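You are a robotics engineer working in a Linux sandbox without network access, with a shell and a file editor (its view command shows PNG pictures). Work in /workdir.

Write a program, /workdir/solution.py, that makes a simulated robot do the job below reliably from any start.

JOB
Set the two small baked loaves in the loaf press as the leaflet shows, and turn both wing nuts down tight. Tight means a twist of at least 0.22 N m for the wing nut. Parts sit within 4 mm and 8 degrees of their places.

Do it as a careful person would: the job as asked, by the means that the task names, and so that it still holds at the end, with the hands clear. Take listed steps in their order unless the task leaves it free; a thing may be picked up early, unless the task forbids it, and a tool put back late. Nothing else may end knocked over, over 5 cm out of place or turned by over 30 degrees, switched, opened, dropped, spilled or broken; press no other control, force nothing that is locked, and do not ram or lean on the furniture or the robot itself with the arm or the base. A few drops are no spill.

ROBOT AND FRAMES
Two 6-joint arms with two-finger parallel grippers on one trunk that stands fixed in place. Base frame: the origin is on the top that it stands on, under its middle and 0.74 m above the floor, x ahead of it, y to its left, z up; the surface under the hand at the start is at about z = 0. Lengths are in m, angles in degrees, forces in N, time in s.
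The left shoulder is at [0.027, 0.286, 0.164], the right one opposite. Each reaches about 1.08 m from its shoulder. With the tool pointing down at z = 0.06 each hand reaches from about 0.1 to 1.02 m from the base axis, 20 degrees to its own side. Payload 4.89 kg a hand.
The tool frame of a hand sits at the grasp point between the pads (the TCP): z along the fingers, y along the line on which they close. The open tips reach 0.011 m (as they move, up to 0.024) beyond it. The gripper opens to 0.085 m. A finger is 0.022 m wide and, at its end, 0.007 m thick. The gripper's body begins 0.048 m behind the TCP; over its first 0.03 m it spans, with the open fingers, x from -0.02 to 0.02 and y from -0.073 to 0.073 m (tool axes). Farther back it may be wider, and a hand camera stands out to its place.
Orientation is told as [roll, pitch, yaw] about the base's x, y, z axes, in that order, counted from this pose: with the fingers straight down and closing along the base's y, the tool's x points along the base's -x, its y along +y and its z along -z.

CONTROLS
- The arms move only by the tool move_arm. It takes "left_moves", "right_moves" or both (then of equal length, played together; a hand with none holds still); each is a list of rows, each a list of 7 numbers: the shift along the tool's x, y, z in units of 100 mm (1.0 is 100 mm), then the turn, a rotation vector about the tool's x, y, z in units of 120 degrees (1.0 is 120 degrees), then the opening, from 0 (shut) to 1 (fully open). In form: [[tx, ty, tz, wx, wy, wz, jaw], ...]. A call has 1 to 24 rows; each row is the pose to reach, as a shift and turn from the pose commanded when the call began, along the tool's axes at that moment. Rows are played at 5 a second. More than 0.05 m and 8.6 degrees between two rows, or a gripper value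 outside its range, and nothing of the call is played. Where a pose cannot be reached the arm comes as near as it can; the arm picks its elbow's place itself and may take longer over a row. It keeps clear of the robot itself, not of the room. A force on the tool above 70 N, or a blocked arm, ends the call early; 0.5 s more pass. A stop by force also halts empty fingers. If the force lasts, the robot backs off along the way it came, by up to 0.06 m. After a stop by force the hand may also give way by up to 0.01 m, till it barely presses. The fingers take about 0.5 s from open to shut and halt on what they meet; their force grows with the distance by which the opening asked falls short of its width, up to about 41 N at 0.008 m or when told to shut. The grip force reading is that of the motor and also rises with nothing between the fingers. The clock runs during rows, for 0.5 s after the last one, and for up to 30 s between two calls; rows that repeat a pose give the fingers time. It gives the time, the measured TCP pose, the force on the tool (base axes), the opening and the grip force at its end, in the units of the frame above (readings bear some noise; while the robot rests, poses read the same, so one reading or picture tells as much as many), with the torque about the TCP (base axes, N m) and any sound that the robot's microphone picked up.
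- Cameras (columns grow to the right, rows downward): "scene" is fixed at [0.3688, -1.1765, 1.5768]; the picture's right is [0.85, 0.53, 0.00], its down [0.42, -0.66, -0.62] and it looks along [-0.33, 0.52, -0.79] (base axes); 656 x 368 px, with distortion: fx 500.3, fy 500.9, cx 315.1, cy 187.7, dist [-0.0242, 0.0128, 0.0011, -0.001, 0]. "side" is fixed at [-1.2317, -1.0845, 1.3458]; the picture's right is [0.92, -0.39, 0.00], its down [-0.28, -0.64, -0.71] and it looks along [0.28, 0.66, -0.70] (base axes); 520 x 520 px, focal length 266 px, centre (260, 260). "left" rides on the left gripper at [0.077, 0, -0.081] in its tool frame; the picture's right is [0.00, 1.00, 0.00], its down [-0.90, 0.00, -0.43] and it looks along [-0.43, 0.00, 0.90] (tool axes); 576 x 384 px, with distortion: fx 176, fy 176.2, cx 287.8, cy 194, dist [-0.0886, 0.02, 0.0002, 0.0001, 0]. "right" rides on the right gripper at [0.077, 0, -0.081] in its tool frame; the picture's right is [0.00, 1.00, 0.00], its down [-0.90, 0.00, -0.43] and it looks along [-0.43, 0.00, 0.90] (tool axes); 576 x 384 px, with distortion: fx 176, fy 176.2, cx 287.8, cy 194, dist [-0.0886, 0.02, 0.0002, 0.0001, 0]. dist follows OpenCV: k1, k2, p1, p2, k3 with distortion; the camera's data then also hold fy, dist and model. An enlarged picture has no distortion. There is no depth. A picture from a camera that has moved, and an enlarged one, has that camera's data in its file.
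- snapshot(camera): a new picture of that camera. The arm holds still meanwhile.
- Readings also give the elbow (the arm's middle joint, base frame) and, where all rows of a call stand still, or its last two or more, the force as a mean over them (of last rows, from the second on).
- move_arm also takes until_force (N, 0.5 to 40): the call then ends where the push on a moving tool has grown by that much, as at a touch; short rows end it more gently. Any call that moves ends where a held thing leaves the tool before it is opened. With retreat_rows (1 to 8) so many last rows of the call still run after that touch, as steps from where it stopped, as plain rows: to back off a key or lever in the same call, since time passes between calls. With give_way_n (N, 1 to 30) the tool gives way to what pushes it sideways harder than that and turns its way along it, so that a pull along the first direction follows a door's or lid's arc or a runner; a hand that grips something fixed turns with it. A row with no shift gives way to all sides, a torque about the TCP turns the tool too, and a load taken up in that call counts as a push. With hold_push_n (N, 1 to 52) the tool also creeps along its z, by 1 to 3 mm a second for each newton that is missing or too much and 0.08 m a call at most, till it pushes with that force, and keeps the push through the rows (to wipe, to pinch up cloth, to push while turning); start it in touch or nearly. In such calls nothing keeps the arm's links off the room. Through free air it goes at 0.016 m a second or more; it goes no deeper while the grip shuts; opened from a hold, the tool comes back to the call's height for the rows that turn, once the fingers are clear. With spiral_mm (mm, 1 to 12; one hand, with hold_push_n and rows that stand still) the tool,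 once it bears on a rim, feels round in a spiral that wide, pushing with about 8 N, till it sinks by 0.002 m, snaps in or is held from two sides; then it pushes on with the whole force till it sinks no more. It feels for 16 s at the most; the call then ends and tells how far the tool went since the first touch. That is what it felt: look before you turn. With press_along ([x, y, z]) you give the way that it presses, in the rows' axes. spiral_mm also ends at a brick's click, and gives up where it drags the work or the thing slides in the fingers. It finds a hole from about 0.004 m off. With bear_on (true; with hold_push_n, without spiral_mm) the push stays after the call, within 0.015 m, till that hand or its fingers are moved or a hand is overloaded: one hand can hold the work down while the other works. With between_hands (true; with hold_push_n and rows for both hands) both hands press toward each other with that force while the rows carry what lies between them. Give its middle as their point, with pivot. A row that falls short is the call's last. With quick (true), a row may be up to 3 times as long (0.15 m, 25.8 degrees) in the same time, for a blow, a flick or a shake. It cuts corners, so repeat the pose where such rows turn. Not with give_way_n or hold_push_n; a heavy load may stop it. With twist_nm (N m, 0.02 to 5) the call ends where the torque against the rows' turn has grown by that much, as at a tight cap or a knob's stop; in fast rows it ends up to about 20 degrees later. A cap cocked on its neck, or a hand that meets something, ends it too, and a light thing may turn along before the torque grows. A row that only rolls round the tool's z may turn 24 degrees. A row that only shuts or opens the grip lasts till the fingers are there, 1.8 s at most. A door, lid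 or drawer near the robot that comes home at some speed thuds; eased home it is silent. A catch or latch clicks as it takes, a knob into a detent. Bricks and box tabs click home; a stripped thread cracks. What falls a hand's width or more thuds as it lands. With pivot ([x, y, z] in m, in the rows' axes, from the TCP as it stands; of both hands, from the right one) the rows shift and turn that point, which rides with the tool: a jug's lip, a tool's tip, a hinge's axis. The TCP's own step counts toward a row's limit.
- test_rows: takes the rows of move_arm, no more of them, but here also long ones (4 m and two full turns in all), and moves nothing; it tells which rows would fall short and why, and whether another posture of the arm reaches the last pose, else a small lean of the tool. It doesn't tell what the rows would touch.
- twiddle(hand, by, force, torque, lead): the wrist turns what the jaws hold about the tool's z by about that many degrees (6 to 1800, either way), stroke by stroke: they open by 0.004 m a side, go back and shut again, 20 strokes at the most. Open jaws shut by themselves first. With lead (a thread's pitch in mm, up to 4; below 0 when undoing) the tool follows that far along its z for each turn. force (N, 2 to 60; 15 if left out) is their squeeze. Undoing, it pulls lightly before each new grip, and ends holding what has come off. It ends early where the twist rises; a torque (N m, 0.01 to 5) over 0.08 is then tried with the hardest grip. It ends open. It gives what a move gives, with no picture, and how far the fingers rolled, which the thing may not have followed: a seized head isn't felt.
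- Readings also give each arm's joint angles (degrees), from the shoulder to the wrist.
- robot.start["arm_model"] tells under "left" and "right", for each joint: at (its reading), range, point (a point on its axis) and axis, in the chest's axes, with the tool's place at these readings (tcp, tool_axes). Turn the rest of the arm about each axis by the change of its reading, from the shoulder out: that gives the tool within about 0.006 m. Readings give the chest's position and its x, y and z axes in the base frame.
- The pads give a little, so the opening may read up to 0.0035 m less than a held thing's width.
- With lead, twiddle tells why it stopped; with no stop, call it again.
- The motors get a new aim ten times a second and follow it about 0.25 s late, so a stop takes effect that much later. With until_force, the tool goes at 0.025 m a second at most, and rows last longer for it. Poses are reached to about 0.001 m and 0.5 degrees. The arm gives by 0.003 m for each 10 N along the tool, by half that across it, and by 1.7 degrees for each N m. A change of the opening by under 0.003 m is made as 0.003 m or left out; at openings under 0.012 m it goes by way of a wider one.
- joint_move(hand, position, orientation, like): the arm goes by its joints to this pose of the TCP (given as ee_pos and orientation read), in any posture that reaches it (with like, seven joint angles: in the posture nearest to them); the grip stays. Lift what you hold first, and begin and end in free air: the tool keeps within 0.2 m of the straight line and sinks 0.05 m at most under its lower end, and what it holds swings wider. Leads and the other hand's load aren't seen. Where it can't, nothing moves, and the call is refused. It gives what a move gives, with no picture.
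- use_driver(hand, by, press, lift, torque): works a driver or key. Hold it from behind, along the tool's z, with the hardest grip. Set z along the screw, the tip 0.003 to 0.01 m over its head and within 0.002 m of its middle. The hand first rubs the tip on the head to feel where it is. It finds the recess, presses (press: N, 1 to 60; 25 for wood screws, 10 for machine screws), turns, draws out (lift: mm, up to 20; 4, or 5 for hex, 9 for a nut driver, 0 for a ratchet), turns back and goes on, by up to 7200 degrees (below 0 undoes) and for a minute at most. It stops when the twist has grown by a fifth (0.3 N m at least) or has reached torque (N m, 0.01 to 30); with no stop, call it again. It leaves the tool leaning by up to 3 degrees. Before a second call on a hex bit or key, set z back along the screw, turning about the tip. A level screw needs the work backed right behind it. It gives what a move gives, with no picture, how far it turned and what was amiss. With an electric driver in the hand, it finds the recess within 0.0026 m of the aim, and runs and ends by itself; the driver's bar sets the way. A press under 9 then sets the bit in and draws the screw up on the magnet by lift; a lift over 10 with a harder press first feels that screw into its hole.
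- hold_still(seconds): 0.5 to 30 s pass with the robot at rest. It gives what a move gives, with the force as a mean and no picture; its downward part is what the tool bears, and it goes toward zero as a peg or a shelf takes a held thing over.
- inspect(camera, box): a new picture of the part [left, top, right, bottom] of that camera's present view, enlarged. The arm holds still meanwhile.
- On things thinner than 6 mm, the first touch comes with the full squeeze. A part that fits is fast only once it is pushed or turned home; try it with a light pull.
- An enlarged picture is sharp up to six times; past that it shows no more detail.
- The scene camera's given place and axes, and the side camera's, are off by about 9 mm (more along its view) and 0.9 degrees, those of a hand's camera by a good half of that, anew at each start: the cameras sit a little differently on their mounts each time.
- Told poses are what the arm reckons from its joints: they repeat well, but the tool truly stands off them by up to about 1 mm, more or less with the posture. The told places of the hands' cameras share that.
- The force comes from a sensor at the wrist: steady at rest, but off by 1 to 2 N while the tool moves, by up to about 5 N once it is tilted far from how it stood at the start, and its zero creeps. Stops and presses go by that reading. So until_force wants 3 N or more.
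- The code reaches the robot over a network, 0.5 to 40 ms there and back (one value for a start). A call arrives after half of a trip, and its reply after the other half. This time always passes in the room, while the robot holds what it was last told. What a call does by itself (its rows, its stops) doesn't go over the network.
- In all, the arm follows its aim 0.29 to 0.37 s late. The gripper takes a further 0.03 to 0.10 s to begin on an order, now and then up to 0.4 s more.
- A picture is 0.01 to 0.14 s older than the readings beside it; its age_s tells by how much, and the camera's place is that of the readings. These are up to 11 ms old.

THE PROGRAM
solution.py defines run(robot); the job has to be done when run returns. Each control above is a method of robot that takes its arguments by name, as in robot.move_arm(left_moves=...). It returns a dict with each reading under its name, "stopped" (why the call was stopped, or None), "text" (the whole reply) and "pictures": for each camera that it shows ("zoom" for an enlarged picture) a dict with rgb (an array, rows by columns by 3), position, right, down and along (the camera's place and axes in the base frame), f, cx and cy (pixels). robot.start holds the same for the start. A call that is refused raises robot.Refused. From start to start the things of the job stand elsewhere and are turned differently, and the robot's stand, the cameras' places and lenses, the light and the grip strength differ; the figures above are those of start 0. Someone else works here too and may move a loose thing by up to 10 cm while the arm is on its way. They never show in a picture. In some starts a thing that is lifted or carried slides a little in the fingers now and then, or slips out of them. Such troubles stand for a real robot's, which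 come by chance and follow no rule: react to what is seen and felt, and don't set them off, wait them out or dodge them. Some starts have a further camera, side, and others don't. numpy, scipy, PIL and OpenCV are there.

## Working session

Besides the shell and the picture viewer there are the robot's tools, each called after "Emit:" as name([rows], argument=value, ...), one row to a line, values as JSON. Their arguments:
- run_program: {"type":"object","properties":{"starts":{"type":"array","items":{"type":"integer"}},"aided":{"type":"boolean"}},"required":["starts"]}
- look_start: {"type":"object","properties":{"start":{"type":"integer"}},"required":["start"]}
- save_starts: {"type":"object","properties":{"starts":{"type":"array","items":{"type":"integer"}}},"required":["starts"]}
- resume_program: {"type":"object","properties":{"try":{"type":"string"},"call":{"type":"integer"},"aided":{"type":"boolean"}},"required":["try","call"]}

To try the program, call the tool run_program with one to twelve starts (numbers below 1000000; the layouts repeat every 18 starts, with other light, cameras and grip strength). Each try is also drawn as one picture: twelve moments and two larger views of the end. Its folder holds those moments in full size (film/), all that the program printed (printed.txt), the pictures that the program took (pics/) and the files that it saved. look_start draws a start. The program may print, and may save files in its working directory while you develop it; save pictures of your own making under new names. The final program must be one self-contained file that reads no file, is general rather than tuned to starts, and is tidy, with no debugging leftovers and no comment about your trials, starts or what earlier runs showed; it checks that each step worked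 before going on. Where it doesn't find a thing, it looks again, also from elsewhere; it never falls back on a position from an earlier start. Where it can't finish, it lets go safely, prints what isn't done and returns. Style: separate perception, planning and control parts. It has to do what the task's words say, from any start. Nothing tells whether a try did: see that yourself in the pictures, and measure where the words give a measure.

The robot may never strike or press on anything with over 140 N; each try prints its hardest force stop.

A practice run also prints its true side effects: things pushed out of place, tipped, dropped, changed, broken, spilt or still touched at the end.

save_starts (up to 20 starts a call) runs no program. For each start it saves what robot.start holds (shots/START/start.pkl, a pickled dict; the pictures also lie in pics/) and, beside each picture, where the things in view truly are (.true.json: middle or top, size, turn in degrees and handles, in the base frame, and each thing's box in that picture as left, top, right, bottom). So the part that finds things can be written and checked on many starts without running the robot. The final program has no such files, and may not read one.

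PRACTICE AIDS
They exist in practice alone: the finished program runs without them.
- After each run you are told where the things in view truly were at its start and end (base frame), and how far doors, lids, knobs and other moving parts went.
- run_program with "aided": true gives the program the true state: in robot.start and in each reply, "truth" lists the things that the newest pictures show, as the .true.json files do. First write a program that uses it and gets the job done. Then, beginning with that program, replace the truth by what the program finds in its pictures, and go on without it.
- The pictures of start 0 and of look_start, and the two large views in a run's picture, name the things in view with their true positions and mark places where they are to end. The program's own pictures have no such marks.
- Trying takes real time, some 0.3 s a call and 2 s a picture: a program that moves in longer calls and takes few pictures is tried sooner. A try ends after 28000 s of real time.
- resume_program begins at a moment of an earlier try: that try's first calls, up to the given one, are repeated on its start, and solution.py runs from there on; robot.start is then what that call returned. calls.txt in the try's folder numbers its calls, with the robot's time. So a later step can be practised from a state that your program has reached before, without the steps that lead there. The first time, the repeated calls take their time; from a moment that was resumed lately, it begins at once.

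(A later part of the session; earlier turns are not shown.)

```bash
cd /workdir; cat src/m_*.py src/n_*.py src/o_*.py src/p_*.py
```

```text
# ======================================================================================
# Planning: the arms' kinematics and the room that they take
# ======================================================================================

def spins(axis, radians):
    """Rotation matrices about one axis, for an array of angles."""
    K = np.cross(axis, np.eye(3)).T
    a = np.asarray(radians)[..., None, None]
    return np.eye(3) + np.sin(a) * K + (1 - np.cos(a)) * (K @ K)


def swing(axis, a, b):
    """The angles in radians about the axis that take directions a towards directions b."""
    return np.arctan2(np.cross(a, b) @ axis, (a * b).sum(-1) - (a @ axis) * (b @ axis))


def rotated(R, v):
    return (R @ np.asarray(v)[..., None])[..., 0]


class Kinematics:
    """Closed-form model of a six-joint arm with its elbow up, from the axes that the robot tells."""
    WRIST_BENDS = (20, 160)
    JOINT_MARGIN = 3.0

    def __init__(self, model, chest):
        self.joints = [i for i, axis in enumerate(model["axis"]) if np.any(axis)]
        self.rest = np.array(model["at"])[self.joints]
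        self.limits = np.array(model["range"])[self.joints] + [self.JOINT_MARGIN, -self.JOINT_MARGIN]
        self.limits[4] = self.WRIST_BENDS
        self.points = transform(chest, np.array(model["point"])[self.joints])
        self.axes = unit(np.array(model["axis"])[self.joints] @ chest[:3, :3].T)
        self.tool = chest @ pose(Rotation.from_matrix(np.array(model["tool_axes"]).T).as_matrix(), model["tcp"])
        self.wrist = self.points[4] + self.axes[4] * ((self.points[5] - self.points[4]) @ self.axes[4])
        self.link_of_ball, self.balls = self._link_balls()

    def _link_balls(self):
        foot, shoulder, elbow, hinge, knuckle = self.points[:5]
        inward = unit(knuckle - hinge)
        upper = elbow + inward * ((shoulder - elbow) @ inward)
        links = [(0, foot, shoulder, 0.07, 3), (1, shoulder, upper, 0.066, 9), (2, upper, elbow, 0.068, 3),
                 (2, elbow, hinge, 0.052, 9), (2, hinge - 0.015 * inward, knuckle, 0.05, 4),
                 (3, knuckle - 0.02 * unit(self.wrist - knuckle), self.wrist, 0.05, 4)]
        owners = np.concatenate([[link] * count for link, *_, count in links])
        return owners, np.vstack([string_of_balls(*link[1:]) for link in links])

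    def motions(self, angles):
        """How each link has moved from its rest, for rows of joint angles: shape (rows, 6, 4, 4)."""
        turns = np.radians(np.atleast_2d(angles) - self.rest)
        chain = np.tile(np.eye(4), (len(turns), 6, 1, 1))
        for i in range(6):
            R = spins(self.axes[i], turns[:, i])
            chain[:, i, :3, :3], chain[:, i, :3, 3] = R, self.points[i] - R @ self.points[i]
            if i:
                chain[:, i] = chain[:, i - 1] @ chain[:, i]
        return chain

    def poses(self, angles):
        return self.motions(angles)[:, 5] @ self.tool

    def link_centres(self, angles):
        motions = self.motions(angles)[:, self.link_of_ball]
        return rotated(motions[..., :3, :3], self.balls[:, :3]) + motions[..., :3, 3]

    def solve(self, poses):
        """Joint angles for a stack of tool poses, and which of them the arm reaches."""
        (foot, shoulder, elbow, hinge), (up, side, _, hinge_axis, bend_axis, roll_axis) = self.points[:4], self.axes
        motion = poses @ inverse(self.tool)
        R = motion[:, :3, :3]
        wrist = R @ self.wrist + motion[:, :3, 3] - foot
        height, offset = wrist @ up, (self.wrist - foot) @ side
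        ahead = np.cross(side, up) * np.sign(np.cross(side, up) @ (self.wrist - foot))
        reach_squared = (wrist ** 2).sum(1) - height ** 2 - offset ** 2
        planar = np.sqrt(np.abs(reach_squared))[:, None] * ahead + offset * side + height[:, None] * up
        pan = swing(up, planar, wrist)
        R = spins(up, -pan) @ R
        pitch = swing(side, bend_axis, np.cross(side, R @ roll_axis) * np.sign(np.cross(side, roll_axis) @ bend_axis))
        R = spins(side, -pitch) @ R
        bend = swing(bend_axis, roll_axis, R @ roll_axis)
        roll = swing(roll_axis, bend_axis, spins(bend_axis, -bend) @ R @ bend_axis)
        span = foot + planar - spins(side, pitch) @ (self.wrist - hinge) - shoulder
        upper, fore, span = (v - (v @ side)[..., None] * side for v in (elbow - shoulder, hinge - elbow, span))
        cosine = ((span ** 2).sum(1) - upper @ upper - fore @ fore) / (2 * np.linalg.norm(upper) * np.linalg.norm(fore))
        flex = np.arccos(np.clip(cosine, -1, 1)) - swing(side, upper, fore)
        lift = swing(side, upper + spins(side, flex) @ fore, span)
        turns = np.c_[pan, lift, flex, (pitch - lift - flex) * np.sign(hinge_axis @ side), bend, roll]
        middle = self.limits.mean(1)
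        angles = (self.rest + np.degrees(turns) - middle + 180) % 360 - 180 + middle
        within = ((angles >= self.limits[:, 0]) & (angles <= self.limits[:, 1])).all(1)
        return angles, within & (reach_squared > 0.05 ** 2) & (np.abs(cosine) < 0.97)


@functools.lru_cache(256)
def hand_balls(gap):
    """Balls that fill the gripper at an opening, in the tool frame: those of its body, then the fingers'."""
    y, z = gap / 2 / MM, finger_reach(gap) / MM
    body = [(0, 0, -120, 42), (0, 0, -155, 41), (0, 0, -190, 41), (0, 0, -225, 44), (0, 0, -260, 46),
            (80, 0, -99, 20), (52, 0, -115, 13), (-42, 0, -96, 18), (-42, 0, -112, 18),
            (0, 9, -68, 21), (0, -9, -68, 21), (0, 24, -88, 21), (0, -24, -88, 21)]
    finger = [(x, y + 3.5, z - back, 3.7) for x in (-7.5, 0, 7.5) for back in (3.7, 10, 17, 25, 33)]
    finger += [(x, y + out, z, 0) for x in (-10.5, 10.5) for out in (0, 7)]
    finger += [(0, y + 7, z - back, 7) for back in (13, 24, 35)]
    for x in (-1, 1):
        finger += list(string_of_balls((5 * x, y + 25, z - 51), (5 * x, 61, -85), 10, 4))
        finger += list(string_of_balls((11 * x, y + 9, z - 46), (11 * x, 13, -77), 9, 4))
    return MM * np.array(body), MM * np.vstack([finger, np.array(finger) * [1, -1, 1, 1]])


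class Room:
    """The solids and balls that a moving arm has to keep clear of."""
    FAR = 0.03

    def __init__(self, solids, balls):
        self.solids, self.balls = solids, balls

    def clearance(self, centres, radii, floor=0.0):
        """For each row of balls, its least distance from anything in the room, up to FAR."""
        gaps = np.minimum(centres[..., 2] - radii - floor, self.FAR)
        low, high = centres.min((0, 1)) - radii.max() - self.FAR, centres.max((0, 1)) + radii.max() + self.FAR
        radii = np.broadcast_to(radii, gaps.shape)
        for solid in self.solids:
            if (solid.low < high).all() and (solid.high > low).all():
                near = centres[..., 2] - radii < solid.high[2] + self.FAR
                gaps[near] = np.minimum(gaps[near], solid.distances(centres[near]) - radii[near])
        for ball in self.balls:
            if (ball[:3] - ball[3] < high).all() and (ball[:3] + ball[3] > low).all():
                gaps = np.minimum(gaps, np.linalg.norm(centres - ball[:3], axis=-1) - ball[3] - radii)
        return gaps.min(1)


def placed_balls(poses, balls):
    return np.einsum("nij,mj->nmi", poses[:, :3, :3], balls[:, :3]) + poses[:, None, :3, 3]


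class Reach:
    """Tells where one arm can go in a room."""
    ARM_MARGIN = 8 * MM
    BODY_MARGIN = 2 * MM
    BLOCKED = -2 * MM

    def __init__(self, kinematics, room, floor):
        self.kinematics, self.room = kinematics, room
        self.floor = floor  # the height that the hand and its load have to stay above

    def check(self, poses, gap, load=None):
        """Joint angles and clearances of a stack of tool poses; the clearance is -1 where out of reach."""
        arm = self.kinematics
        angles, reached = arm.solve(poses)
        clearance = np.where(reached, Room.FAR, -1.0)
        body, fingers = hand_balls(round(gap, 3))
        body = body + [0, 0, 0, self.BODY_MARGIN]
        for balls in (fingers, body, load):
            alive = clearance > self.BLOCKED
            if balls is not None and alive.any():
                gaps = self.room.clearance(placed_balls(poses[alive], balls), balls[:, 3], self.floor)
                clearance[alive] = np.minimum(clearance[alive], gaps)
        alive = clearance > self.BLOCKED
        if alive.any():
            links, radii = arm.link_centres(angles[alive]), arm.balls[:, 3] + self.ARM_MARGIN
            moving, inner = arm.link_of_ball > 0, np.flatnonzero(arm.link_of_ball < 3)[:-4]
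            hand = np.vstack([body, fingers[::6]] + ([] if load is None else [load[::4]]))
            own = np.linalg.norm(placed_balls(poses[alive], hand)[:, :, None] - links[:, None, inner], axis=-1)
            own = (own - hand[:, 3:] - radii[inner]).min((1, 2))
            clearance[alive] = np.minimum.reduce([clearance[alive], own, self.room.clearance(links[:, moving], radii[moving])])
        return angles, clearance


def arm_balls(kinematics, angles):
    """Balls that fill an arm and its open hand, in the base frame."""
    hand = np.vstack(hand_balls(FULL_OPENING))
    hand = hand[hand[:, 3] > 5 * MM]
    centres = np.vstack([kinematics.link_centres(angles)[0], placed_balls(kinematics.poses(angles), hand)[0]])
    return np.c_[centres, np.r_[kinematics.balls[:, 3], hand[:, 3]] + 15 * MM]


def load_balls(kind, in_hand):
    """Points all over a held part, in the tool frame."""
    _, kept = np.unique(np.round(kind.skin / (8 * MM)), axis=0, return_index=True)
    return np.c_[transform(in_hand, kind.skin[kept]), np.full(len(kept), 2 * MM)]


def eased(rows):
    """Shares of a way, row by row, that start and end at half speed."""
    steps = np.ones(int(np.ceil(max(rows, 1))) + 1)
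    steps[[0, -1]] = 0.5
    return np.cumsum(steps) / steps.sum()


def straight(A, B, step=ROW_STEP):
    return list(blend(A, B, eased(max(distance(A, B) / step, turn_between(A, B) / ROW_TURN))))


def by_joints(kinematics, first, last):
    """Rows of tool poses along the way on which all joints turn evenly."""
    probe = kinematics.poses(np.linspace(first, last, 13))
    rate = max(max(distance(A, B) / ROW_STEP, turn_between(A, B) / ROW_TURN) for A, B in zip(probe, probe[1:]))
    return list(kinematics.poses(first + (last - first) * eased(12 * rate)[:, None]))


def nearest_on_path(path, T):
    """The pose on a path of rows that is nearest to T."""
    best = []
    for A, B in zip(path, path[1:]):
        way, offset = (difference(end, A) * [1, 1, 1, 0.1, 0.1, 0.1] for end in (B, T))
        share = np.clip(offset @ way / max(way @ way, 1e-12), 0, 1)
        best.append((np.linalg.norm(offset - share * way), blend(A, B, [share])[0]))
    return min(best, key=lambda entry: entry[0])[1]


PARKED = {"left": shift(0.38, 0.5, 0.33) @ turn(EZ, -90) @ DOWN, "right": shift(0.38, -0.5, 0.33) @ turn(EZ, 90) @ DOWN}
LOOSE_HEIGHT = 0.075  # no loose part but the base stands higher than this


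def other(hand):
    return HANDS[hand == "left"]


class Router:
    """Plans collision-free ways for one arm at a time."""
    WANTED, LEAST = 14 * MM, 3 * MM
    LIFTS = (0.0, 0.02, 0.05, 0.08, 0.12, 0.18, 0.26)

    def __init__(self, kinematics, scene):
        self.kinematics, self.scene = kinematics, scene

    def angles(self, hand, T):
        return self.kinematics[hand].solve(T[None])[0][0]

    def reach(self, hand, without=(), floor=0.0, other_pose=None):
        """The reach of a hand while the other one is at a pose, or parked."""
        idle = other(hand)
        balls = arm_balls(self.kinematics[idle], self.angles(idle, PARKED[idle] if other_pose is None else other_pose))
        return Reach(self.kinematics[hand], Room(self.scene.solids(without), balls), floor)

    def route(self, hand, poses, target, gap, floor, held=None, in_hand=None):
        """Rows that take a hand up, across above the floor height, and down to the target; or None."""
        arm, start = self.kinematics[hand], poses[hand]
        load = None if held is None else load_balls(held.kind, in_hand)
        low, high = (self.reach(hand, [held], level, poses[other(hand)]) for level in (0.0, floor))
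        balls = np.vstack(hand_balls(round(gap, 3)) + (() if load is None else (load,)))
        lowest = (placed_balls(np.array([start, target]), balls)[..., 2] - balls[:, 3]).min(1)
        upright_need = min(self.LEAST, low.check(start[None], gap, load)[1][0] - 2 * MM)
        best = (self.LEAST, None)
        for detour, lift in itertools.product((False, True), self.LIFTS):
            first, last = (moved(T, EZ * max(0.0, floor + self.WANTED + 2 * MM + lift - z)) for T, z in zip((start, target), lowest))
            upright = np.vstack([blend(start, first, np.linspace(0, 1, 12)), blend(last, target, np.linspace(0, 1, 12))])
            if low.check(upright, gap, load)[1].min() < max(upright_need, -0.05):
                continue
            stations = [self.angles(hand, T) for T in (first, last)]
            if detour:
                open_air = self.angles(hand, shift(0.4, PARKED[hand][1, 3] / 2, 0.25 + lift) @ DOWN)
                stations.insert(1, np.r_[open_air[:5], (stations[0][5] + stations[1][5]) / 2])
            legs = [by_joints(arm, *ends) for ends in zip(stations, stations[1:])]
            across = np.vstack([np.linspace(a, b, 4 * len(leg)) for a, b, leg in zip(stations, stations[1:], legs)])
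            clearance = high.check(arm.poses(across), gap, load)[1]
            if clearance.min() > best[0]:
                legs = [straight(start, first)] * (distance(start, first) > MM) + legs
                legs += [straight(last, target)] * (distance(last, target) > MM)
                best = (clearance.min(), [T for leg in legs for T in leg + leg[-1:]])
            if best[0] > min(self.WANTED, max(2 * self.LEAST, min(clearance[0], clearance[-1]) - MM)):
                break
        return best[1]


@dataclass
class Stance:
    """Where a hand takes or leaves a part, and the way up from there."""
    cost: float
    tool: np.ndarray
    variant: np.ndarray
    up: np.ndarray
    spare: float  # how much wider than the part the jaws open


@dataclass
class Transfer:
    thing: Thing
    seat: Seat
    hand: str
    grip: Grip
    pick: Stance
    place: Stance

    @property
    def cost(self):
        return self.grip.cost + self.pick.cost + self.place.cost


def levelled(kind, T):
    """A part's pose, but with a lying wing nut rolled so that its wings are level."""
    if kind is NUT and abs(T[2, 2]) < 0.5:
        return unspun(T, pose(np.c_[np.cross(EZ, T[:3, 2]) * np.sign(T[2, 1]), EY, EZ]))
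    return T


def unspun(T, like):
    """The pose turned about its own z until its x is nearest to that of another pose."""
    return T @ turn(EZ, heading(T[:3, :3].T @ like[:3, 0]))


class Planner:
    """Chooses the hand, the grip and the poses with which a part gets to its seat."""
    PICK_RISE, PLACE_RISE = 0.07, 0.025
    SPARES = ((14 * MM, 0.0), (7 * MM, 1.5))  # how much wider the jaws may open, at what cost
    RELEASE_SPARE = 9 * MM

    def __init__(self, router):
        self.router, self.scene = router, router.scene

    def _best_stance(self, reach, grip, frame, variants, spare, rise, up=None):
        """The handiest way to hold a part whose pose is any of the variants within a frame, or None."""
        tools = frame @ variants @ grip.tool
        usable = (tools[:, 2, 2] < 0.2) & (np.abs(tools[:, 2, 1]) < 0.6)
        if not usable.any():
            return None
        variants, tools = variants[usable], tools[usable]
        ups = unit(EZ - tools[:, 2:3, 1] * tools[:, :3, 1]) if up is None else np.tile(up, (len(tools), 1))
        costs = (np.degrees(np.arccos(np.clip(-tools[:, 2, 2], -1, 1))) / 40) ** 2
        costs += np.abs(tools[:, 1, 3] - reach.kinematics.points[0, 1]) ** 2
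        tightest = np.full(len(tools), Room.FAR)
        opening = grip.width + spare
        for height, gap in ((0, grip.width), (0, opening), (10 * MM, opening), (0.5 * rise, opening), (rise, opening)):
            alive = np.flatnonzero(np.isfinite(costs))
            if len(alive) == 0:
                return None
            poses = tools[alive]
            poses[:, :3, 3] += height * ups[alive]
            angles, clearance = reach.check(poses, gap)
            costs[alive] += 0.15 * ((angles[:, 4] - 90) / 60) ** 4 + 0.1 * (angles[:, 5] / 165) ** 8
            costs[alive[clearance < (1.5 * MM if height else -MM)]] = np.inf
            if height:
                tightest[alive] = np.minimum(tightest[alive], clearance)
        costs += 3 * np.clip(1 - tightest / (10 * MM), 0, 1) ** 2
        k = costs.argmin()
        return Stance(costs[k], tools[k], variants[k], ups[k], spare) if np.isfinite(costs[k]) else None

    def taking(self, reach, kind, T, grip):
        """The best stance for taking a part that rests at a pose."""
        for spare, cost in self.SPARES:
            stance = self._best_stance(reach, grip, levelled(kind, T), kind.symmetries, spare, self.PICK_RISE)
            if stance:
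                stance.cost += cost
                return stance
        return None

    def leaving(self, reach, seat, grip):
        """The best stance for leaving a part at a seat."""
        release = seat.release_height(grip)
        return self._best_stance(reach, grip, seat.pose @ shift(z=release), seat.variants, self.RELEASE_SPARE,
                                 seat.entry - release + self.PLACE_RISE, seat.pose[:3, 2])

    def transfers(self, thing, seats):
        """All the ways of bringing a part straight to one of the seats, the best first."""
        found = []
        for hand in HANDS:
            reach = self.router.reach(hand, [thing])
            for grip in GRIPS[thing.kind.name]:
                pick = self.taking(reach, thing.kind, thing.pose, grip)
                for seat in seats if pick else ():
                    place = self.leaving(reach, seat, grip)
                    if place:
                        found.append(Transfer(thing, seat, hand, grip, pick, place))
        return sorted(found, key=lambda transfer: transfer.cost)

    def spots(self, thing, rest, yaws, room):
        """Seats on the board with room round them for a part, the nearest to its present place first."""
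        kind, half = thing.kind, BOARD_SOLID.half
        grid = np.array([(x, y, 2 * half[2]) for x in np.arange(-half[0], half[0], 0.01) for y in np.arange(-half[1], half[1], 0.01)])
        solids, found = self.scene.solids([thing], board=False), []
        for yaw in yaws:
            lying = kind.lying(rest, yaw)
            points = load_balls(kind, lying)[:, :3]
            lying, points = moved(lying, -EZ * points[:, 2].min()), points[points[:, 2] < points[:, 2].min() + 0.03][::3]
            cells = grid[(np.abs(grid[:, :2]) + np.abs(points[:, :2]).max(0) < half[:2] + 0.1 * kind.radius).all(1)]
            outlines = transform(self.scene.board, cells[:, None] + points * [1, 1, 0] + 0.005 * EZ)
            gaps = np.min([solid.distances(outlines.reshape(-1, 3)) for solid in solids], 0).reshape(outlines.shape[:2]).min(1)
            turned = min(turn_between(self.scene.board @ lying @ symmetry, thing.pose) for symmetry in kind.symmetries)
            costs = np.linalg.norm(transform(self.scene.board, cells) - thing.middle, axis=1) / 0.1 + turned / 60
            costs += 4 * np.clip(1 - gaps / room, 0, 1) ** 2
            found += [(costs[k], cells[k], lying) for k in np.argsort(costs)[:40:10] if gaps[k] > 6 * MM]
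        return [Seat(kind, None, self.scene.board @ shift(*cell), entry=0.0, release=0.5 * MM, any_turn=kind.turns > 2 or kind is NUT,
                     ways=lying @ kind.symmetries) for _, cell, lying in sorted(found, key=lambda entry: entry[0])]

    def base_is_steady(self, base):
        """Whether the base lies level, with its studs over what carries it."""
        studs = transform(base.pose, [(side * STUD_X * MM, 0, 0) for side in (-1, 1)] + [(0, side * 0.03, 0) for side in (-1, 1)])
        return bool(np.abs(self.scene.ground().heights(studs) - studs[:, 2]).max() < 2.5 * MM)

    def steadying(self, base):
        """A transfer of the base to a level place close by, or None."""
        for seat in self.spots(base, BASE.rests[0], np.arange(0, 180, 7.5), 0.035)[:30]:
            found = self.transfers(base, [seat])
            if found and found[0].cost < 3:
                return found[0]
        return None

    def staging(self, thing, seats):
        """A transfer of a part to a free spot from which it can be brought to one of the seats, or None."""
        best = (np.inf, None)
        for rest in thing.kind.rests:
            if rest.usual and not rest.raised:
                for spot in self.spots(thing, rest, np.arange(0, max(rest.period, 1), 45), 0.09)[:8]:
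                    stand_in = Thing(thing.kind, spot.pose @ spot.variants[0])
                    first = self.transfers(thing, [spot])
                    second = first and self.transfers(stand_in, seats)
                    if second and first[0].cost + second[0].cost < best[0]:
                        best = (first[0].cost + second[0].cost, first[0])
        return best[1]

    def screwing(self, axis):
        """The hand, and the frame of the stud turned to where a free half turn of the tool begins; or None."""
        yaws, best = np.arange(0, -540, -15), (MM, None)
        for hand in HANDS:
            tools = np.array([axis @ turn(EZ, yaw) @ SCREWING_GRIP.tool for yaw in yaws])
            angles, clearance = self.router.reach(hand, self.scene.of_kind(NUT)).check(tools, SCREWING_GRIP.width + 12 * MM)
            for k in range(24):
                rolls = angles[k:k + 13, 5]
                if np.ptp(rolls) < 185:
                    ease = clearance[k:k + 13].min() - 1e-5 * np.abs(rolls).max() - 0.002 * distance(axis, PARKED[hand])
                    best = max(best, (ease, (hand, axis @ turn(EZ, yaws[k]))), key=lambda entry: entry[0])
        return best[1]
```

```bash
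cd /workdir; cat src/s_*.py src/t_*.py src/v_*.py src/w_*.py src/x_*.py
```

```text
# ======================================================================================
# Control: moving the arms and taking pictures
# ======================================================================================

class Arms:
    """Both arms. Keeps the latest readings, and the poses and openings that were commanded."""
    ROWS_PER_CALL = 20

    def __init__(self, robot):
        self.robot, self.reading = robot, robot.start
        self.aim = {hand: self.pose(hand) for hand in HANDS}
        self.opening = {hand: min(self.gap(hand), FULL_OPENING) for hand in HANDS}

    def pose(self, hand):
        rotation = Rotation.from_euler("xyz", self.reading[f"{hand}_orientation"], degrees=True).as_matrix()
        return pose(rotation, self.reading[f"{hand}_ee_pos"]) @ DOWN

    def angles(self, hand):
        return np.array(self.reading[f"{hand}_joint angles"])

    def gap(self, hand):
        return self.reading[f"{hand}_finger_gap"]

    def squeeze(self, hand):
        return self.reading[f"{hand}_grip_force"]

    def force(self, hand):
        return np.array(self.reading[f"{hand}_contact_force"])

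    def torque(self, hand):
        return np.array(self.reading[f"{hand}_ft_torque"])

    def play(self, paths, **options):
        """Plays a list of tool poses for each given hand. Returns why it was stopped, or None."""
        length = max(len(path) for path in paths.values())
        paths = {hand: list(path) + [path[-1]] * (length - len(path)) for hand, path in paths.items()}
        for part in np.array_split(np.arange(length), -(-length // self.ROWS_PER_CALL)):
            stopped = self._call({hand: [path[i] for i in part] for hand, path in paths.items()}, options)
            if stopped:
                return stopped
        return None

    def _call(self, paths, options):
        moves = {f"{hand}_moves": [self._row(hand, T) for T in path] for hand, path in paths.items()}
        self.reading = self.robot.move_arm(**moves, **options)
        stopped = self.reading["stopped"]
        for hand, path in paths.items():
            if stopped and "on the row's line" in stopped:
                self.aim[hand] = nearest_on_path([self.aim[hand]] + path, self.pose(hand))
            elif stopped or "hold_push_n" in options:
                self.aim[hand] = self.pose(hand)
            else:
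                self.aim[hand] = path[-1]
        return stopped

    def _row(self, hand, T):
        step = inverse(self.aim[hand]) @ T
        row = np.r_[step[:3, 3] / 0.1, np.degrees(rotation_vector(step)) / 120, self.opening[hand] / FULL_OPENING]
        return row.tolist()

    def go(self, hand, target, step=0.03, **options):
        """Moves the tool straight to a pose."""
        return self.play({hand: straight(self.aim[hand], target, step)}, **options)

    def set_jaws(self, hand, opening):
        self.opening[hand] = float(np.clip(opening, 0, FULL_OPENING))
        return self.play({hand: [self.aim[hand]]})

    def rest(self, seconds=0.5):
        self.reading = self.robot.hold_still(seconds=seconds)

    def settle(self, *hands):
        """Lets free hands come to rest, and corrects the record of their commanded poses."""
        self.rest()
        for hand in hands:
            self.aim[hand] = blend(self.aim[hand], self.pose(hand), [0.4])[0]


class HandCamera:
    """The camera on one hand, with the mount that places it on the tool."""
    SHARP_ZOOM = 6

    def __init__(self, arms, hand):
        self.arms, self.hand = arms, hand
        picture = arms.robot.start["pictures"][hand]
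        self.size = np.array(picture["rgb"].shape[1::-1])
        self.lens = np.array([[picture["f"], 0, picture["cx"]], [0, picture.get("fy", picture["f"]), picture["cy"]], [0, 0, 1]])
        self.distortion = np.array(picture.get("dist", np.zeros(5)), float)
        self.mount = inverse(arms.pose(hand)) @ pose(self._told_axes(picture), picture["position"])
        self.told_mount, self.green = self.mount, np.array(PLAIN_GREEN)

    @staticmethod
    def _told_axes(picture):
        return Rotation.from_matrix(np.array([picture["right"], picture["down"], picture["along"]]).T).as_matrix()

    def enlarge(self, middle, zoom):
        """A view of the part of the picture round a pixel."""
        half = self.size / 2 / np.clip(zoom, 1, self.SHARP_ZOOM)
        middle = np.clip(middle, half, self.size - half)
        box = np.round(np.r_[middle - half, middle + half]).astype(int).tolist()
        picture = self.arms.robot.inspect(camera=self.hand, box=box)["pictures"]["zoom"]
        tool = pose(self._told_axes(picture) @ self.told_mount[:3, :3].T, self.arms.pose(self.hand)[:3, 3])
        return View(picture["rgb"], picture["f"], (picture["cx"] - 0.5, picture["cy"] - 0.5), tool, self.mount)

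    def _pixel_box(self, points, border):
        local = transform(inverse(self.arms.pose(self.hand) @ self.mount), points)
        local[:, 2] = np.maximum(local[:, 2], 0.02)
        local[:, :2] = np.clip(local[:, :2], -2 * local[:, 2:], 2 * local[:, 2:])
        pixels = cv2.projectPoints(local, np.zeros(3), np.zeros(3), self.lens, self.distortion)[0][:, 0]
        return np.clip(pixels.min(0) - border, 0, self.size), np.clip(pixels.max(0) + border, 0, self.size)

    def look_at(self, points, tiles=1):
        """The most enlarged view that shows all the points, stitched from tiles x tiles pictures."""
        low, high = self._pixel_box(points, border=5)
        span = np.maximum(high - low, 1) / tiles
        zoom = (self.size / (span + 6 * (tiles > 1))).min()
        views = [self.enlarge(low + span * (np.array(place) + 0.5), zoom) for place in np.ndindex(tiles, tiles)]
        view = views[0] if tiles == 1 else stitched(views)
        view.green = self.green
        view.add_screen(hand_shape(round(self.arms.gap(self.hand), 3)), view.tool)
        return view


class Setback(Exception):
    """Something has not worked out, and may be tried again."""


class Mover:
    """Takes one hand at a time along planned routes, with the other one out of the way."""

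    def __init__(self, arms, router):
        self.arms, self.router = arms, router
        self.floor = 0.28  # the height under which unknown things may stand

    def travel(self, hand, target, held=None, in_hand=None, floor=None):
        """Goes to a pose and comes to rest there."""
        gap = self.arms.gap(hand) if held else max(self.arms.gap(hand), self.arms.opening[hand])
        path = self.router.route(hand, self.arms.aim, target, gap, self.floor if floor is None else floor, held, in_hand)
        if path is None:
            raise Setback(f"the {hand} hand finds no free way")
        stopped = self.arms.play({hand: path})
        self.arms.settle(hand)
        if stopped:
            raise Setback(f"the {hand} hand was stopped on its way")
        if distance(self.arms.pose(hand), target) > 4 * MM or turn_between(self.arms.pose(hand), target) > 3:
            self.arms.aim[hand] = self.arms.pose(hand)
            raise Setback(f"the {hand} hand fell short of its aim")

    def park(self, hand):
        if distance(self.arms.aim[hand], PARKED[hand]) > 0.01:
            self.travel(hand, PARKED[hand])

    def slide(self, hand, offset):
        """Moves the tool straight by an offset; returns why it was stopped, or None."""
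        return self.arms.go(hand, moved(self.arms.aim[hand], offset))

    def feel(self, hand, target, force, step):
        """Moves slowly towards a pose; tells whether it met something on the way."""
        return bool(self.arms.go(hand, target, step, until_force=force))


def around(kind, T, border):
    """Corners of a box that holds a part and a border round it."""
    low, high = kind.shape.corners.min(0) - border, kind.shape.corners.max(0) + border
    return transform(T, np.array(list(itertools.product(*zip(low, high)))))


class Handler:
    """Takes parts up and sets them into their seats, one at a time."""
    SEEN_SCORE = 0.33
    LOAF_OPENING = 39.5 * MM  # holds a loaf with less force than dents it

    def __init__(self, mover, surveyor, planner):
        self.mover, self.surveyor, self.planner = mover, surveyor, planner
        self.arms, self.scene = mover.arms, planner.scene
        self.hand = self.held = self.in_hand = self.width = None
        self.last_seen = {}

    def lose(self, thing, why):
        """Takes a part out of the scene, so that it will be searched for."""
        self.scene.things.remove(thing)
        self.last_seen[thing.kind.name] = thing.middle
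        raise Setback(f"a {thing.kind.name} {why}")

    def refit(self, hand, thing, earlier=()):
        """Takes a close look at a resting part and corrects its pose."""
        view = self.surveyor.look(hand, around(thing.kind, thing.pose, 10 * MM))
        hold = belief([3 * MM, 3 * MM, 0.3 * MM], [1.5, 1.5, 5])
        fit = self.scene.fitted(thing, [view], thing.pose, 4 * MM, hold)
        if fit.score < self.SEEN_SCORE:
            self.lose(thing, "is not where it was")
        thing.pose = self.scene.fitted(thing, [view, *earlier], fit.pose, 1.5 * MM, hold).pose if earlier else fit.pose
        return view

    def pick(self, transfer):
        hand, thing, grip, stance = transfer.hand, transfer.thing, transfer.grip, transfer.pick
        self.hand = hand

        def tool():
            return levelled(thing.kind, thing.pose) @ stance.variant @ grip.tool

        self.mover.park(other(hand))
        self.arms.opening[hand] = min(grip.width + stance.spare, FULL_OPENING)
        self.mover.travel(hand, moved(stance.tool, Planner.PICK_RISE * stance.up))
        above = self.refit(hand, thing)
        if distance(tool(), stance.tool) > 5 * MM or turn_between(tool(), stance.tool) > 8:
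            raise Setback(f"a {thing.kind.name} lies otherwise than was planned for")
        self.arms.go(hand, moved(tool(), (Planner.PICK_RISE - 0.01) * stance.up))
        if self.mover.feel(hand, moved(tool(), 1.5 * MM * stance.up), 6, 5 * MM):
            raise Setback(f"the fingers met something on the way to a {thing.kind.name}")
        self.arms.settle(hand)
        self.refit(hand, thing, [above])
        self.arms.go(hand, tool())
        self.arms.set_jaws(hand, self.LOAF_OPENING if thing.kind is LOAF else 0.0)
        self.held, self.width = thing, grip.width
        self.in_hand = inverse(tool()) @ thing.pose
        self._check_hold()
        self.arms.go(hand, moved(self.arms.aim[hand], 0.02 * EZ), 0.01)
        self._check_hold()

    def _check_hold(self):
        """Makes sure that the jaws are still on the part, and moves its record along with the hand."""
        thing, gap = self.held, self.arms.gap(self.hand)
        thing.pose = self.arms.pose(self.hand) @ self.in_hand
        gone = "left the tool" in (self.arms.reading["stopped"] or "")
        if gone or (thing.kind is not LOAF and abs(gap - self.width + MM) > 4.5 * MM):
            self.held = None
            self.lose(thing, "is not between the fingers")

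    def _measure_hold(self, view):
        """Corrects the held part's pose in the hand, also if it has slid."""
        thing, tool = self.held, view.tool
        guess = tool @ self.in_hand
        fit = self.scene.fitted(thing, [view], guess, 2.5 * MM, belief([1.5 * MM, 0.4 * MM, 0.5 * MM], [1.5, 2, 1.5], tool))
        loose = belief([5 * MM, 0.4 * MM, 5 * MM], [2, 8, 2], tool)
        for x, z in ((0, 0), (0, 5), (0, 10), (5, 2), (-5, 2)):
            slid = self.scene.fitted(thing, [view], moved(guess, tool[:3, :3] @ [x * MM, 0, z * MM]), 5 * MM, loose)
            if slid.score > fit.score + 0.06:
                fit = slid
        thing.pose = fit.pose
        if fit.score < self.SEEN_SCORE:
            self.held = None
            self.lose(thing, "is not seen between the fingers")
        self.in_hand = inverse(tool) @ fit.pose

    def _measure_host(self, seat, view):
        if seat.host is not None:
            hold = belief([1.5 * MM, 1.5 * MM, 0.15 * MM], [0.1, 0.1, 0.5])
            fit = self.scene.fitted(seat.host, [view], seat.host.pose, 3 * MM, hold)
            if fit.score > self.SEEN_SCORE:
                seat.host.pose = fit.pose

    def _grip(self, seat, planned):
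        """The grip as it truly is."""
        held = unspun(self.in_hand, inverse(planned.tool)) if seat.any_turn else self.in_hand
        return Grip(inverse(held), self.width)

    def _carry(self, target, floor=None):
        try:
            self.mover.travel(self.hand, target, self.held, self.in_hand, floor)
        finally:
            self._check_hold()

    def place(self, seat, planned, stance):
        """Brings the held part over a seat, lowers it in and lets it go."""
        hand, thing, up = self.hand, self.held, stance.up
        grip = planned

        def tool(height, aside=(0, 0)):
            return seat.pose @ shift(*aside, height) @ stance.variant @ grip.tool

        self._carry(tool(seat.entry + Planner.PLACE_RISE), 0.0 if thing.kind is BASE else None)
        for height in (seat.entry + Planner.PLACE_RISE, seat.entry + 6 * MM):
            if height < seat.entry + Planner.PLACE_RISE:
                self.arms.go(hand, tool(height), 0.01)
                self.arms.settle(hand)
                self._check_hold()
            target = around(thing.kind, seat.pose @ stance.variant, 12 * MM)
            view = self.surveyor.look(hand, np.vstack([target, around(thing.kind, thing.pose, 8 * MM)]))
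            self._measure_hold(view)
            self._measure_host(seat, view)
            grip = self._grip(seat, planned)
        release = seat.release_height(grip)
        self._insert(seat, tool, release, grip, stance)
        self._check_hold()
        self.arms.set_jaws(hand, self.width + Planner.RELEASE_SPARE)
        self.held = None
        thing.pose = moved(thing.pose, up * min(0.0, (seat.pose @ stance.variant - thing.pose)[:3, 3] @ up))
        self.arms.go(hand, moved(self.arms.aim[hand], (seat.entry - release + Planner.PLACE_RISE + 0.02) * up), 0.015)
        self.arms.settle(hand)

    def _insert(self, seat, tool, release, grip, stance):
        """Lowers the held part to its height of release, feeling round for the way in where it is blocked."""
        hand = self.hand

        def height():
            return (self.arms.pose(hand) - tool(0))[:3, 3] @ stance.up

        goal = release - 1.5 * MM * seat.firm
        self.arms.go(hand, tool(seat.entry + 4 * MM))
        for aside in [(0, 0)] + [way[:2] for size in (2.4, 4.5) for way in ring(size, 0, sides=6)]:
            if any(aside):
                self.arms.go(hand, tool(height() + 2.5 * MM, aside))
            self.mover.feel(hand, tool(goal, aside), 4, 2 * MM)
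            self._check_hold()
            if height() < release + 2 * MM:
                return
        raise Setback(f"a {seat.kind.name} does not go into its place")

    def check_seat(self, hand, seat, thing):
        """Looks whether a part sits in its seat."""
        view = self.surveyor.look(hand, around(thing.kind, thing.pose, 15 * MM))
        hold = belief([2 * MM, 2 * MM, 1 * MM], [2, 2, 5])
        fit = self.scene.fitted(thing, [view], thing.pose, 3 * MM, hold)
        thing.pose = fit.pose
        if fit.score < self.SEEN_SCORE:
            self.lose(thing, "is not seen in its place")
        offset = transform(inverse(seat.pose), thing.middle) - thing.kind.middle
        tilt = angle(thing.pose[:3, 2], seat.pose[:3, 2])
        if np.linalg.norm(offset) > 4 * MM or min(tilt, 180 - tilt) > 8:
            raise Setback(f"a {thing.kind.name} does not sit right")
        if tilt > 90:
            thing.pose = thing.pose @ thing.kind.symmetries[-1]
        thing.placed, seat.thing = True, thing

    def put_down(self):
        """Sets the held part on a free spot of the board."""
        thing = self.held
        reach, grip = self.mover.router.reach(self.hand, [thing]), Grip(inverse(self.in_hand), self.width)
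        for rest in thing.kind.rests:
            for spot in self.planner.spots(thing, rest, np.arange(0, max(rest.period, 1), 30), 0.06)[:12] if rest.usual else ():
                stance = self.planner.leaving(reach, spot, grip)
                if stance:
                    return self.place(spot, grip, stance)
        raise Setback(f"there is no room to put a {thing.kind.name} down")

    def withdraw(self):
        """Frees the working hand after a setback."""
        if self.hand is None:
            return
        if self.held is None and self.arms.opening[self.hand] < self.arms.gap(self.hand) + MM:
            self.arms.set_jaws(self.hand, self.arms.gap(self.hand) + 0.012)
        self.mover.slide(self.hand, 0.045 * EZ)
        self.arms.settle(self.hand)
        if self.held is not None:
            self._check_hold()
            self.put_down()


class Screwing:
    """Turns a wing nut down its stud in half turns, and then tight."""
    PITCH = 1.25 * MM
    OPENING = 54 * MM
    SEATED, TIGHT = 0.12, 0.33  # N m
    MOST_STROKES = 20

    def __init__(self, handler, seat):
        self.handler, self.mover, self.arms, self.seat, self.nut = handler, handler.mover, handler.arms, seat, seat.thing
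        plan = handler.planner.screwing(seat.pose)
        if plan is None:
            raise Setback("no hand has room to turn a wing nut")
        self.hand, start = plan
        self.start = inverse(seat.pose) @ start
        self.height = 0.0

    def tool(self, turned):
        return self.seat.pose @ self.start @ shift(z=self.height) @ turn(EZ, -turned) @ SCREWING_GRIP.tool

    def wings(self):
        """How far from the beginning of a stroke the wings stand."""
        return -heading((inverse(self.seat.pose @ self.start) @ self.nut.pose)[:3, 0]) % 180

    def twist(self):
        return self.arms.torque(self.hand) @ self.seat.pose[:3, 2]

    def stroke(self, first, last, step, **options):
        path = []
        for turned in np.linspace(first, last, int(np.ceil(abs(last - first) / step)) + 1)[1:]:
            path.append(self.tool(turned))
        return self.arms.play({self.hand: path}, **options)

    def run(self):
        hand, arms, up = self.hand, self.arms, self.seat.pose[:3, 2]
        self.handler.hand = hand
        self.mover.park(other(hand))
        arms.opening[hand] = self.OPENING
        self.mover.travel(hand, moved(self.tool(self.wings()), 0.035 * up))
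        view = self.handler.refit(hand, self.nut)
        self.handler._measure_host(self.seat, view)
        turned = self.wings()
        self.stroke(turned, turned, 1)


# ======================================================================================
# The job
# ======================================================================================

class Unfinished(Exception):
    """A step of the job cannot be done."""


class Job:
    ATTEMPTS = 8

    def __init__(self, robot):
        start = robot.start
        chest = pose(np.array(start["chest axes"]).T, start["chest position"])
        kinematics = {hand: Kinematics(start["arm_model"][hand], chest) for hand in HANDS}
        self.arms = Arms(robot)
        self.scene = Scene([arm.points[0] for arm in kinematics.values()])
        self.planner = Planner(Router(kinematics, self.scene))
        self.mover = Mover(self.arms, self.planner.router)
        self.surveyor = Surveyor(self.mover, {hand: HandCamera(self.arms, hand) for hand in HANDS}, self.scene)
        self.handler = Handler(self.mover, self.surveyor, self.planner)
        self.doubts = collections.Counter()

    def persist(self, name, step, done):
        """Repeats a step until it is done, freeing the hand after each setback."""
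        setbacks = 0
        while not done():
            try:
                if setbacks:
                    self.handler.withdraw()
                step()
            except Setback as setback:
                setbacks += 1
                note("setback", name, setback)
                if setbacks == self.ATTEMPTS:
                    raise Unfinished(f"{name}: {setback}") from setback

    def loose(self, kind, count):
        """The parts of a kind that are not yet placed, searched for if fewer than count are known."""
        while len([thing for thing in self.scene.of_kind(kind) if not thing.placed]) < count:
            self.surveyor.search(kind, self.handler.last_seen.pop(kind.name, None))
        return [thing for thing in self.scene.of_kind(kind) if not thing.placed]

    def carry_out(self, transfer):
        self.doubts[transfer.thing, transfer.hand, id(transfer.grip)] += 1
        self.handler.pick(transfer)
        self.handler.place(transfer.seat, transfer.grip, transfer.place)

    def steady_base(self):
        base = self.loose(BASE, 1)[0]
        transfer = None if self.planner.base_is_steady(base) else self.planner.steadying(base)
        if transfer:
            self.carry_out(transfer)
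            self.handler.refit(transfer.hand, base)
        base.placed = True

    def fill_one(self, seats):
        empty = [seat for seat in seats if seat.thing is None]
        things = self.loose(empty[0].kind, len(empty))

        def cost(transfer):
            doubts = self.doubts[transfer.thing, transfer.hand, id(transfer.grip)]
            return transfer.cost + 0.5 * doubts + 0.2 * (transfer.hand != self.handler.hand)

        transfer = min((transfer for thing in things for transfer in self.planner.transfers(thing, empty)), key=cost, default=None)
        if transfer:
            self.carry_out(transfer)
            self.handler.check_seat(transfer.hand, transfer.seat, transfer.thing)
            return
        transfer = next(filter(None, (self.planner.staging(thing, empty) for thing in things)), None)
        if transfer is None:
            raise Setback(f"no hand can take a {things[0].kind.name} where it lies")
        self.carry_out(transfer)

    def fill(self, name, seats):
        """Puts a part into each of the seats, and returns the parts."""
        self.persist(name, lambda: self.fill_one(seats), lambda: all(seat.thing for seat in seats))
        return [seat.thing for seat in seats]

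    def assemble(self):
        heights = itertools.cycle((0.4, 0.36, 0.43))
        self.persist("finding the parts", lambda: self.surveyor.survey(next(heights)), lambda: self.scene.of_kind(BASE))
        self.persist("the base", self.steady_base, lambda: any(base.placed for base in self.scene.of_kind(BASE)))
        base, sides = self.scene.of_kind(BASE)[0], (-1, 1)
        moulds = self.fill("the moulds", [mould_seat(base, side) for side in sides])
        self.fill("the loaves", [loaf_seat(mould) for mould in moulds])
        plates = self.fill("the plates", [plate_seat(mould) for mould in moulds])
        self.fill("the spacers", [spacer_seat(plate) for plate in plates])
        self.fill("the bar", [bar_seat(base)])
        self.fill("the washers", [washer_seat(base, side) for side in sides])
        self.nut_seats = [nut_seat(base, side) for side in sides]
        self.fill("the wing nuts", self.nut_seats)
```

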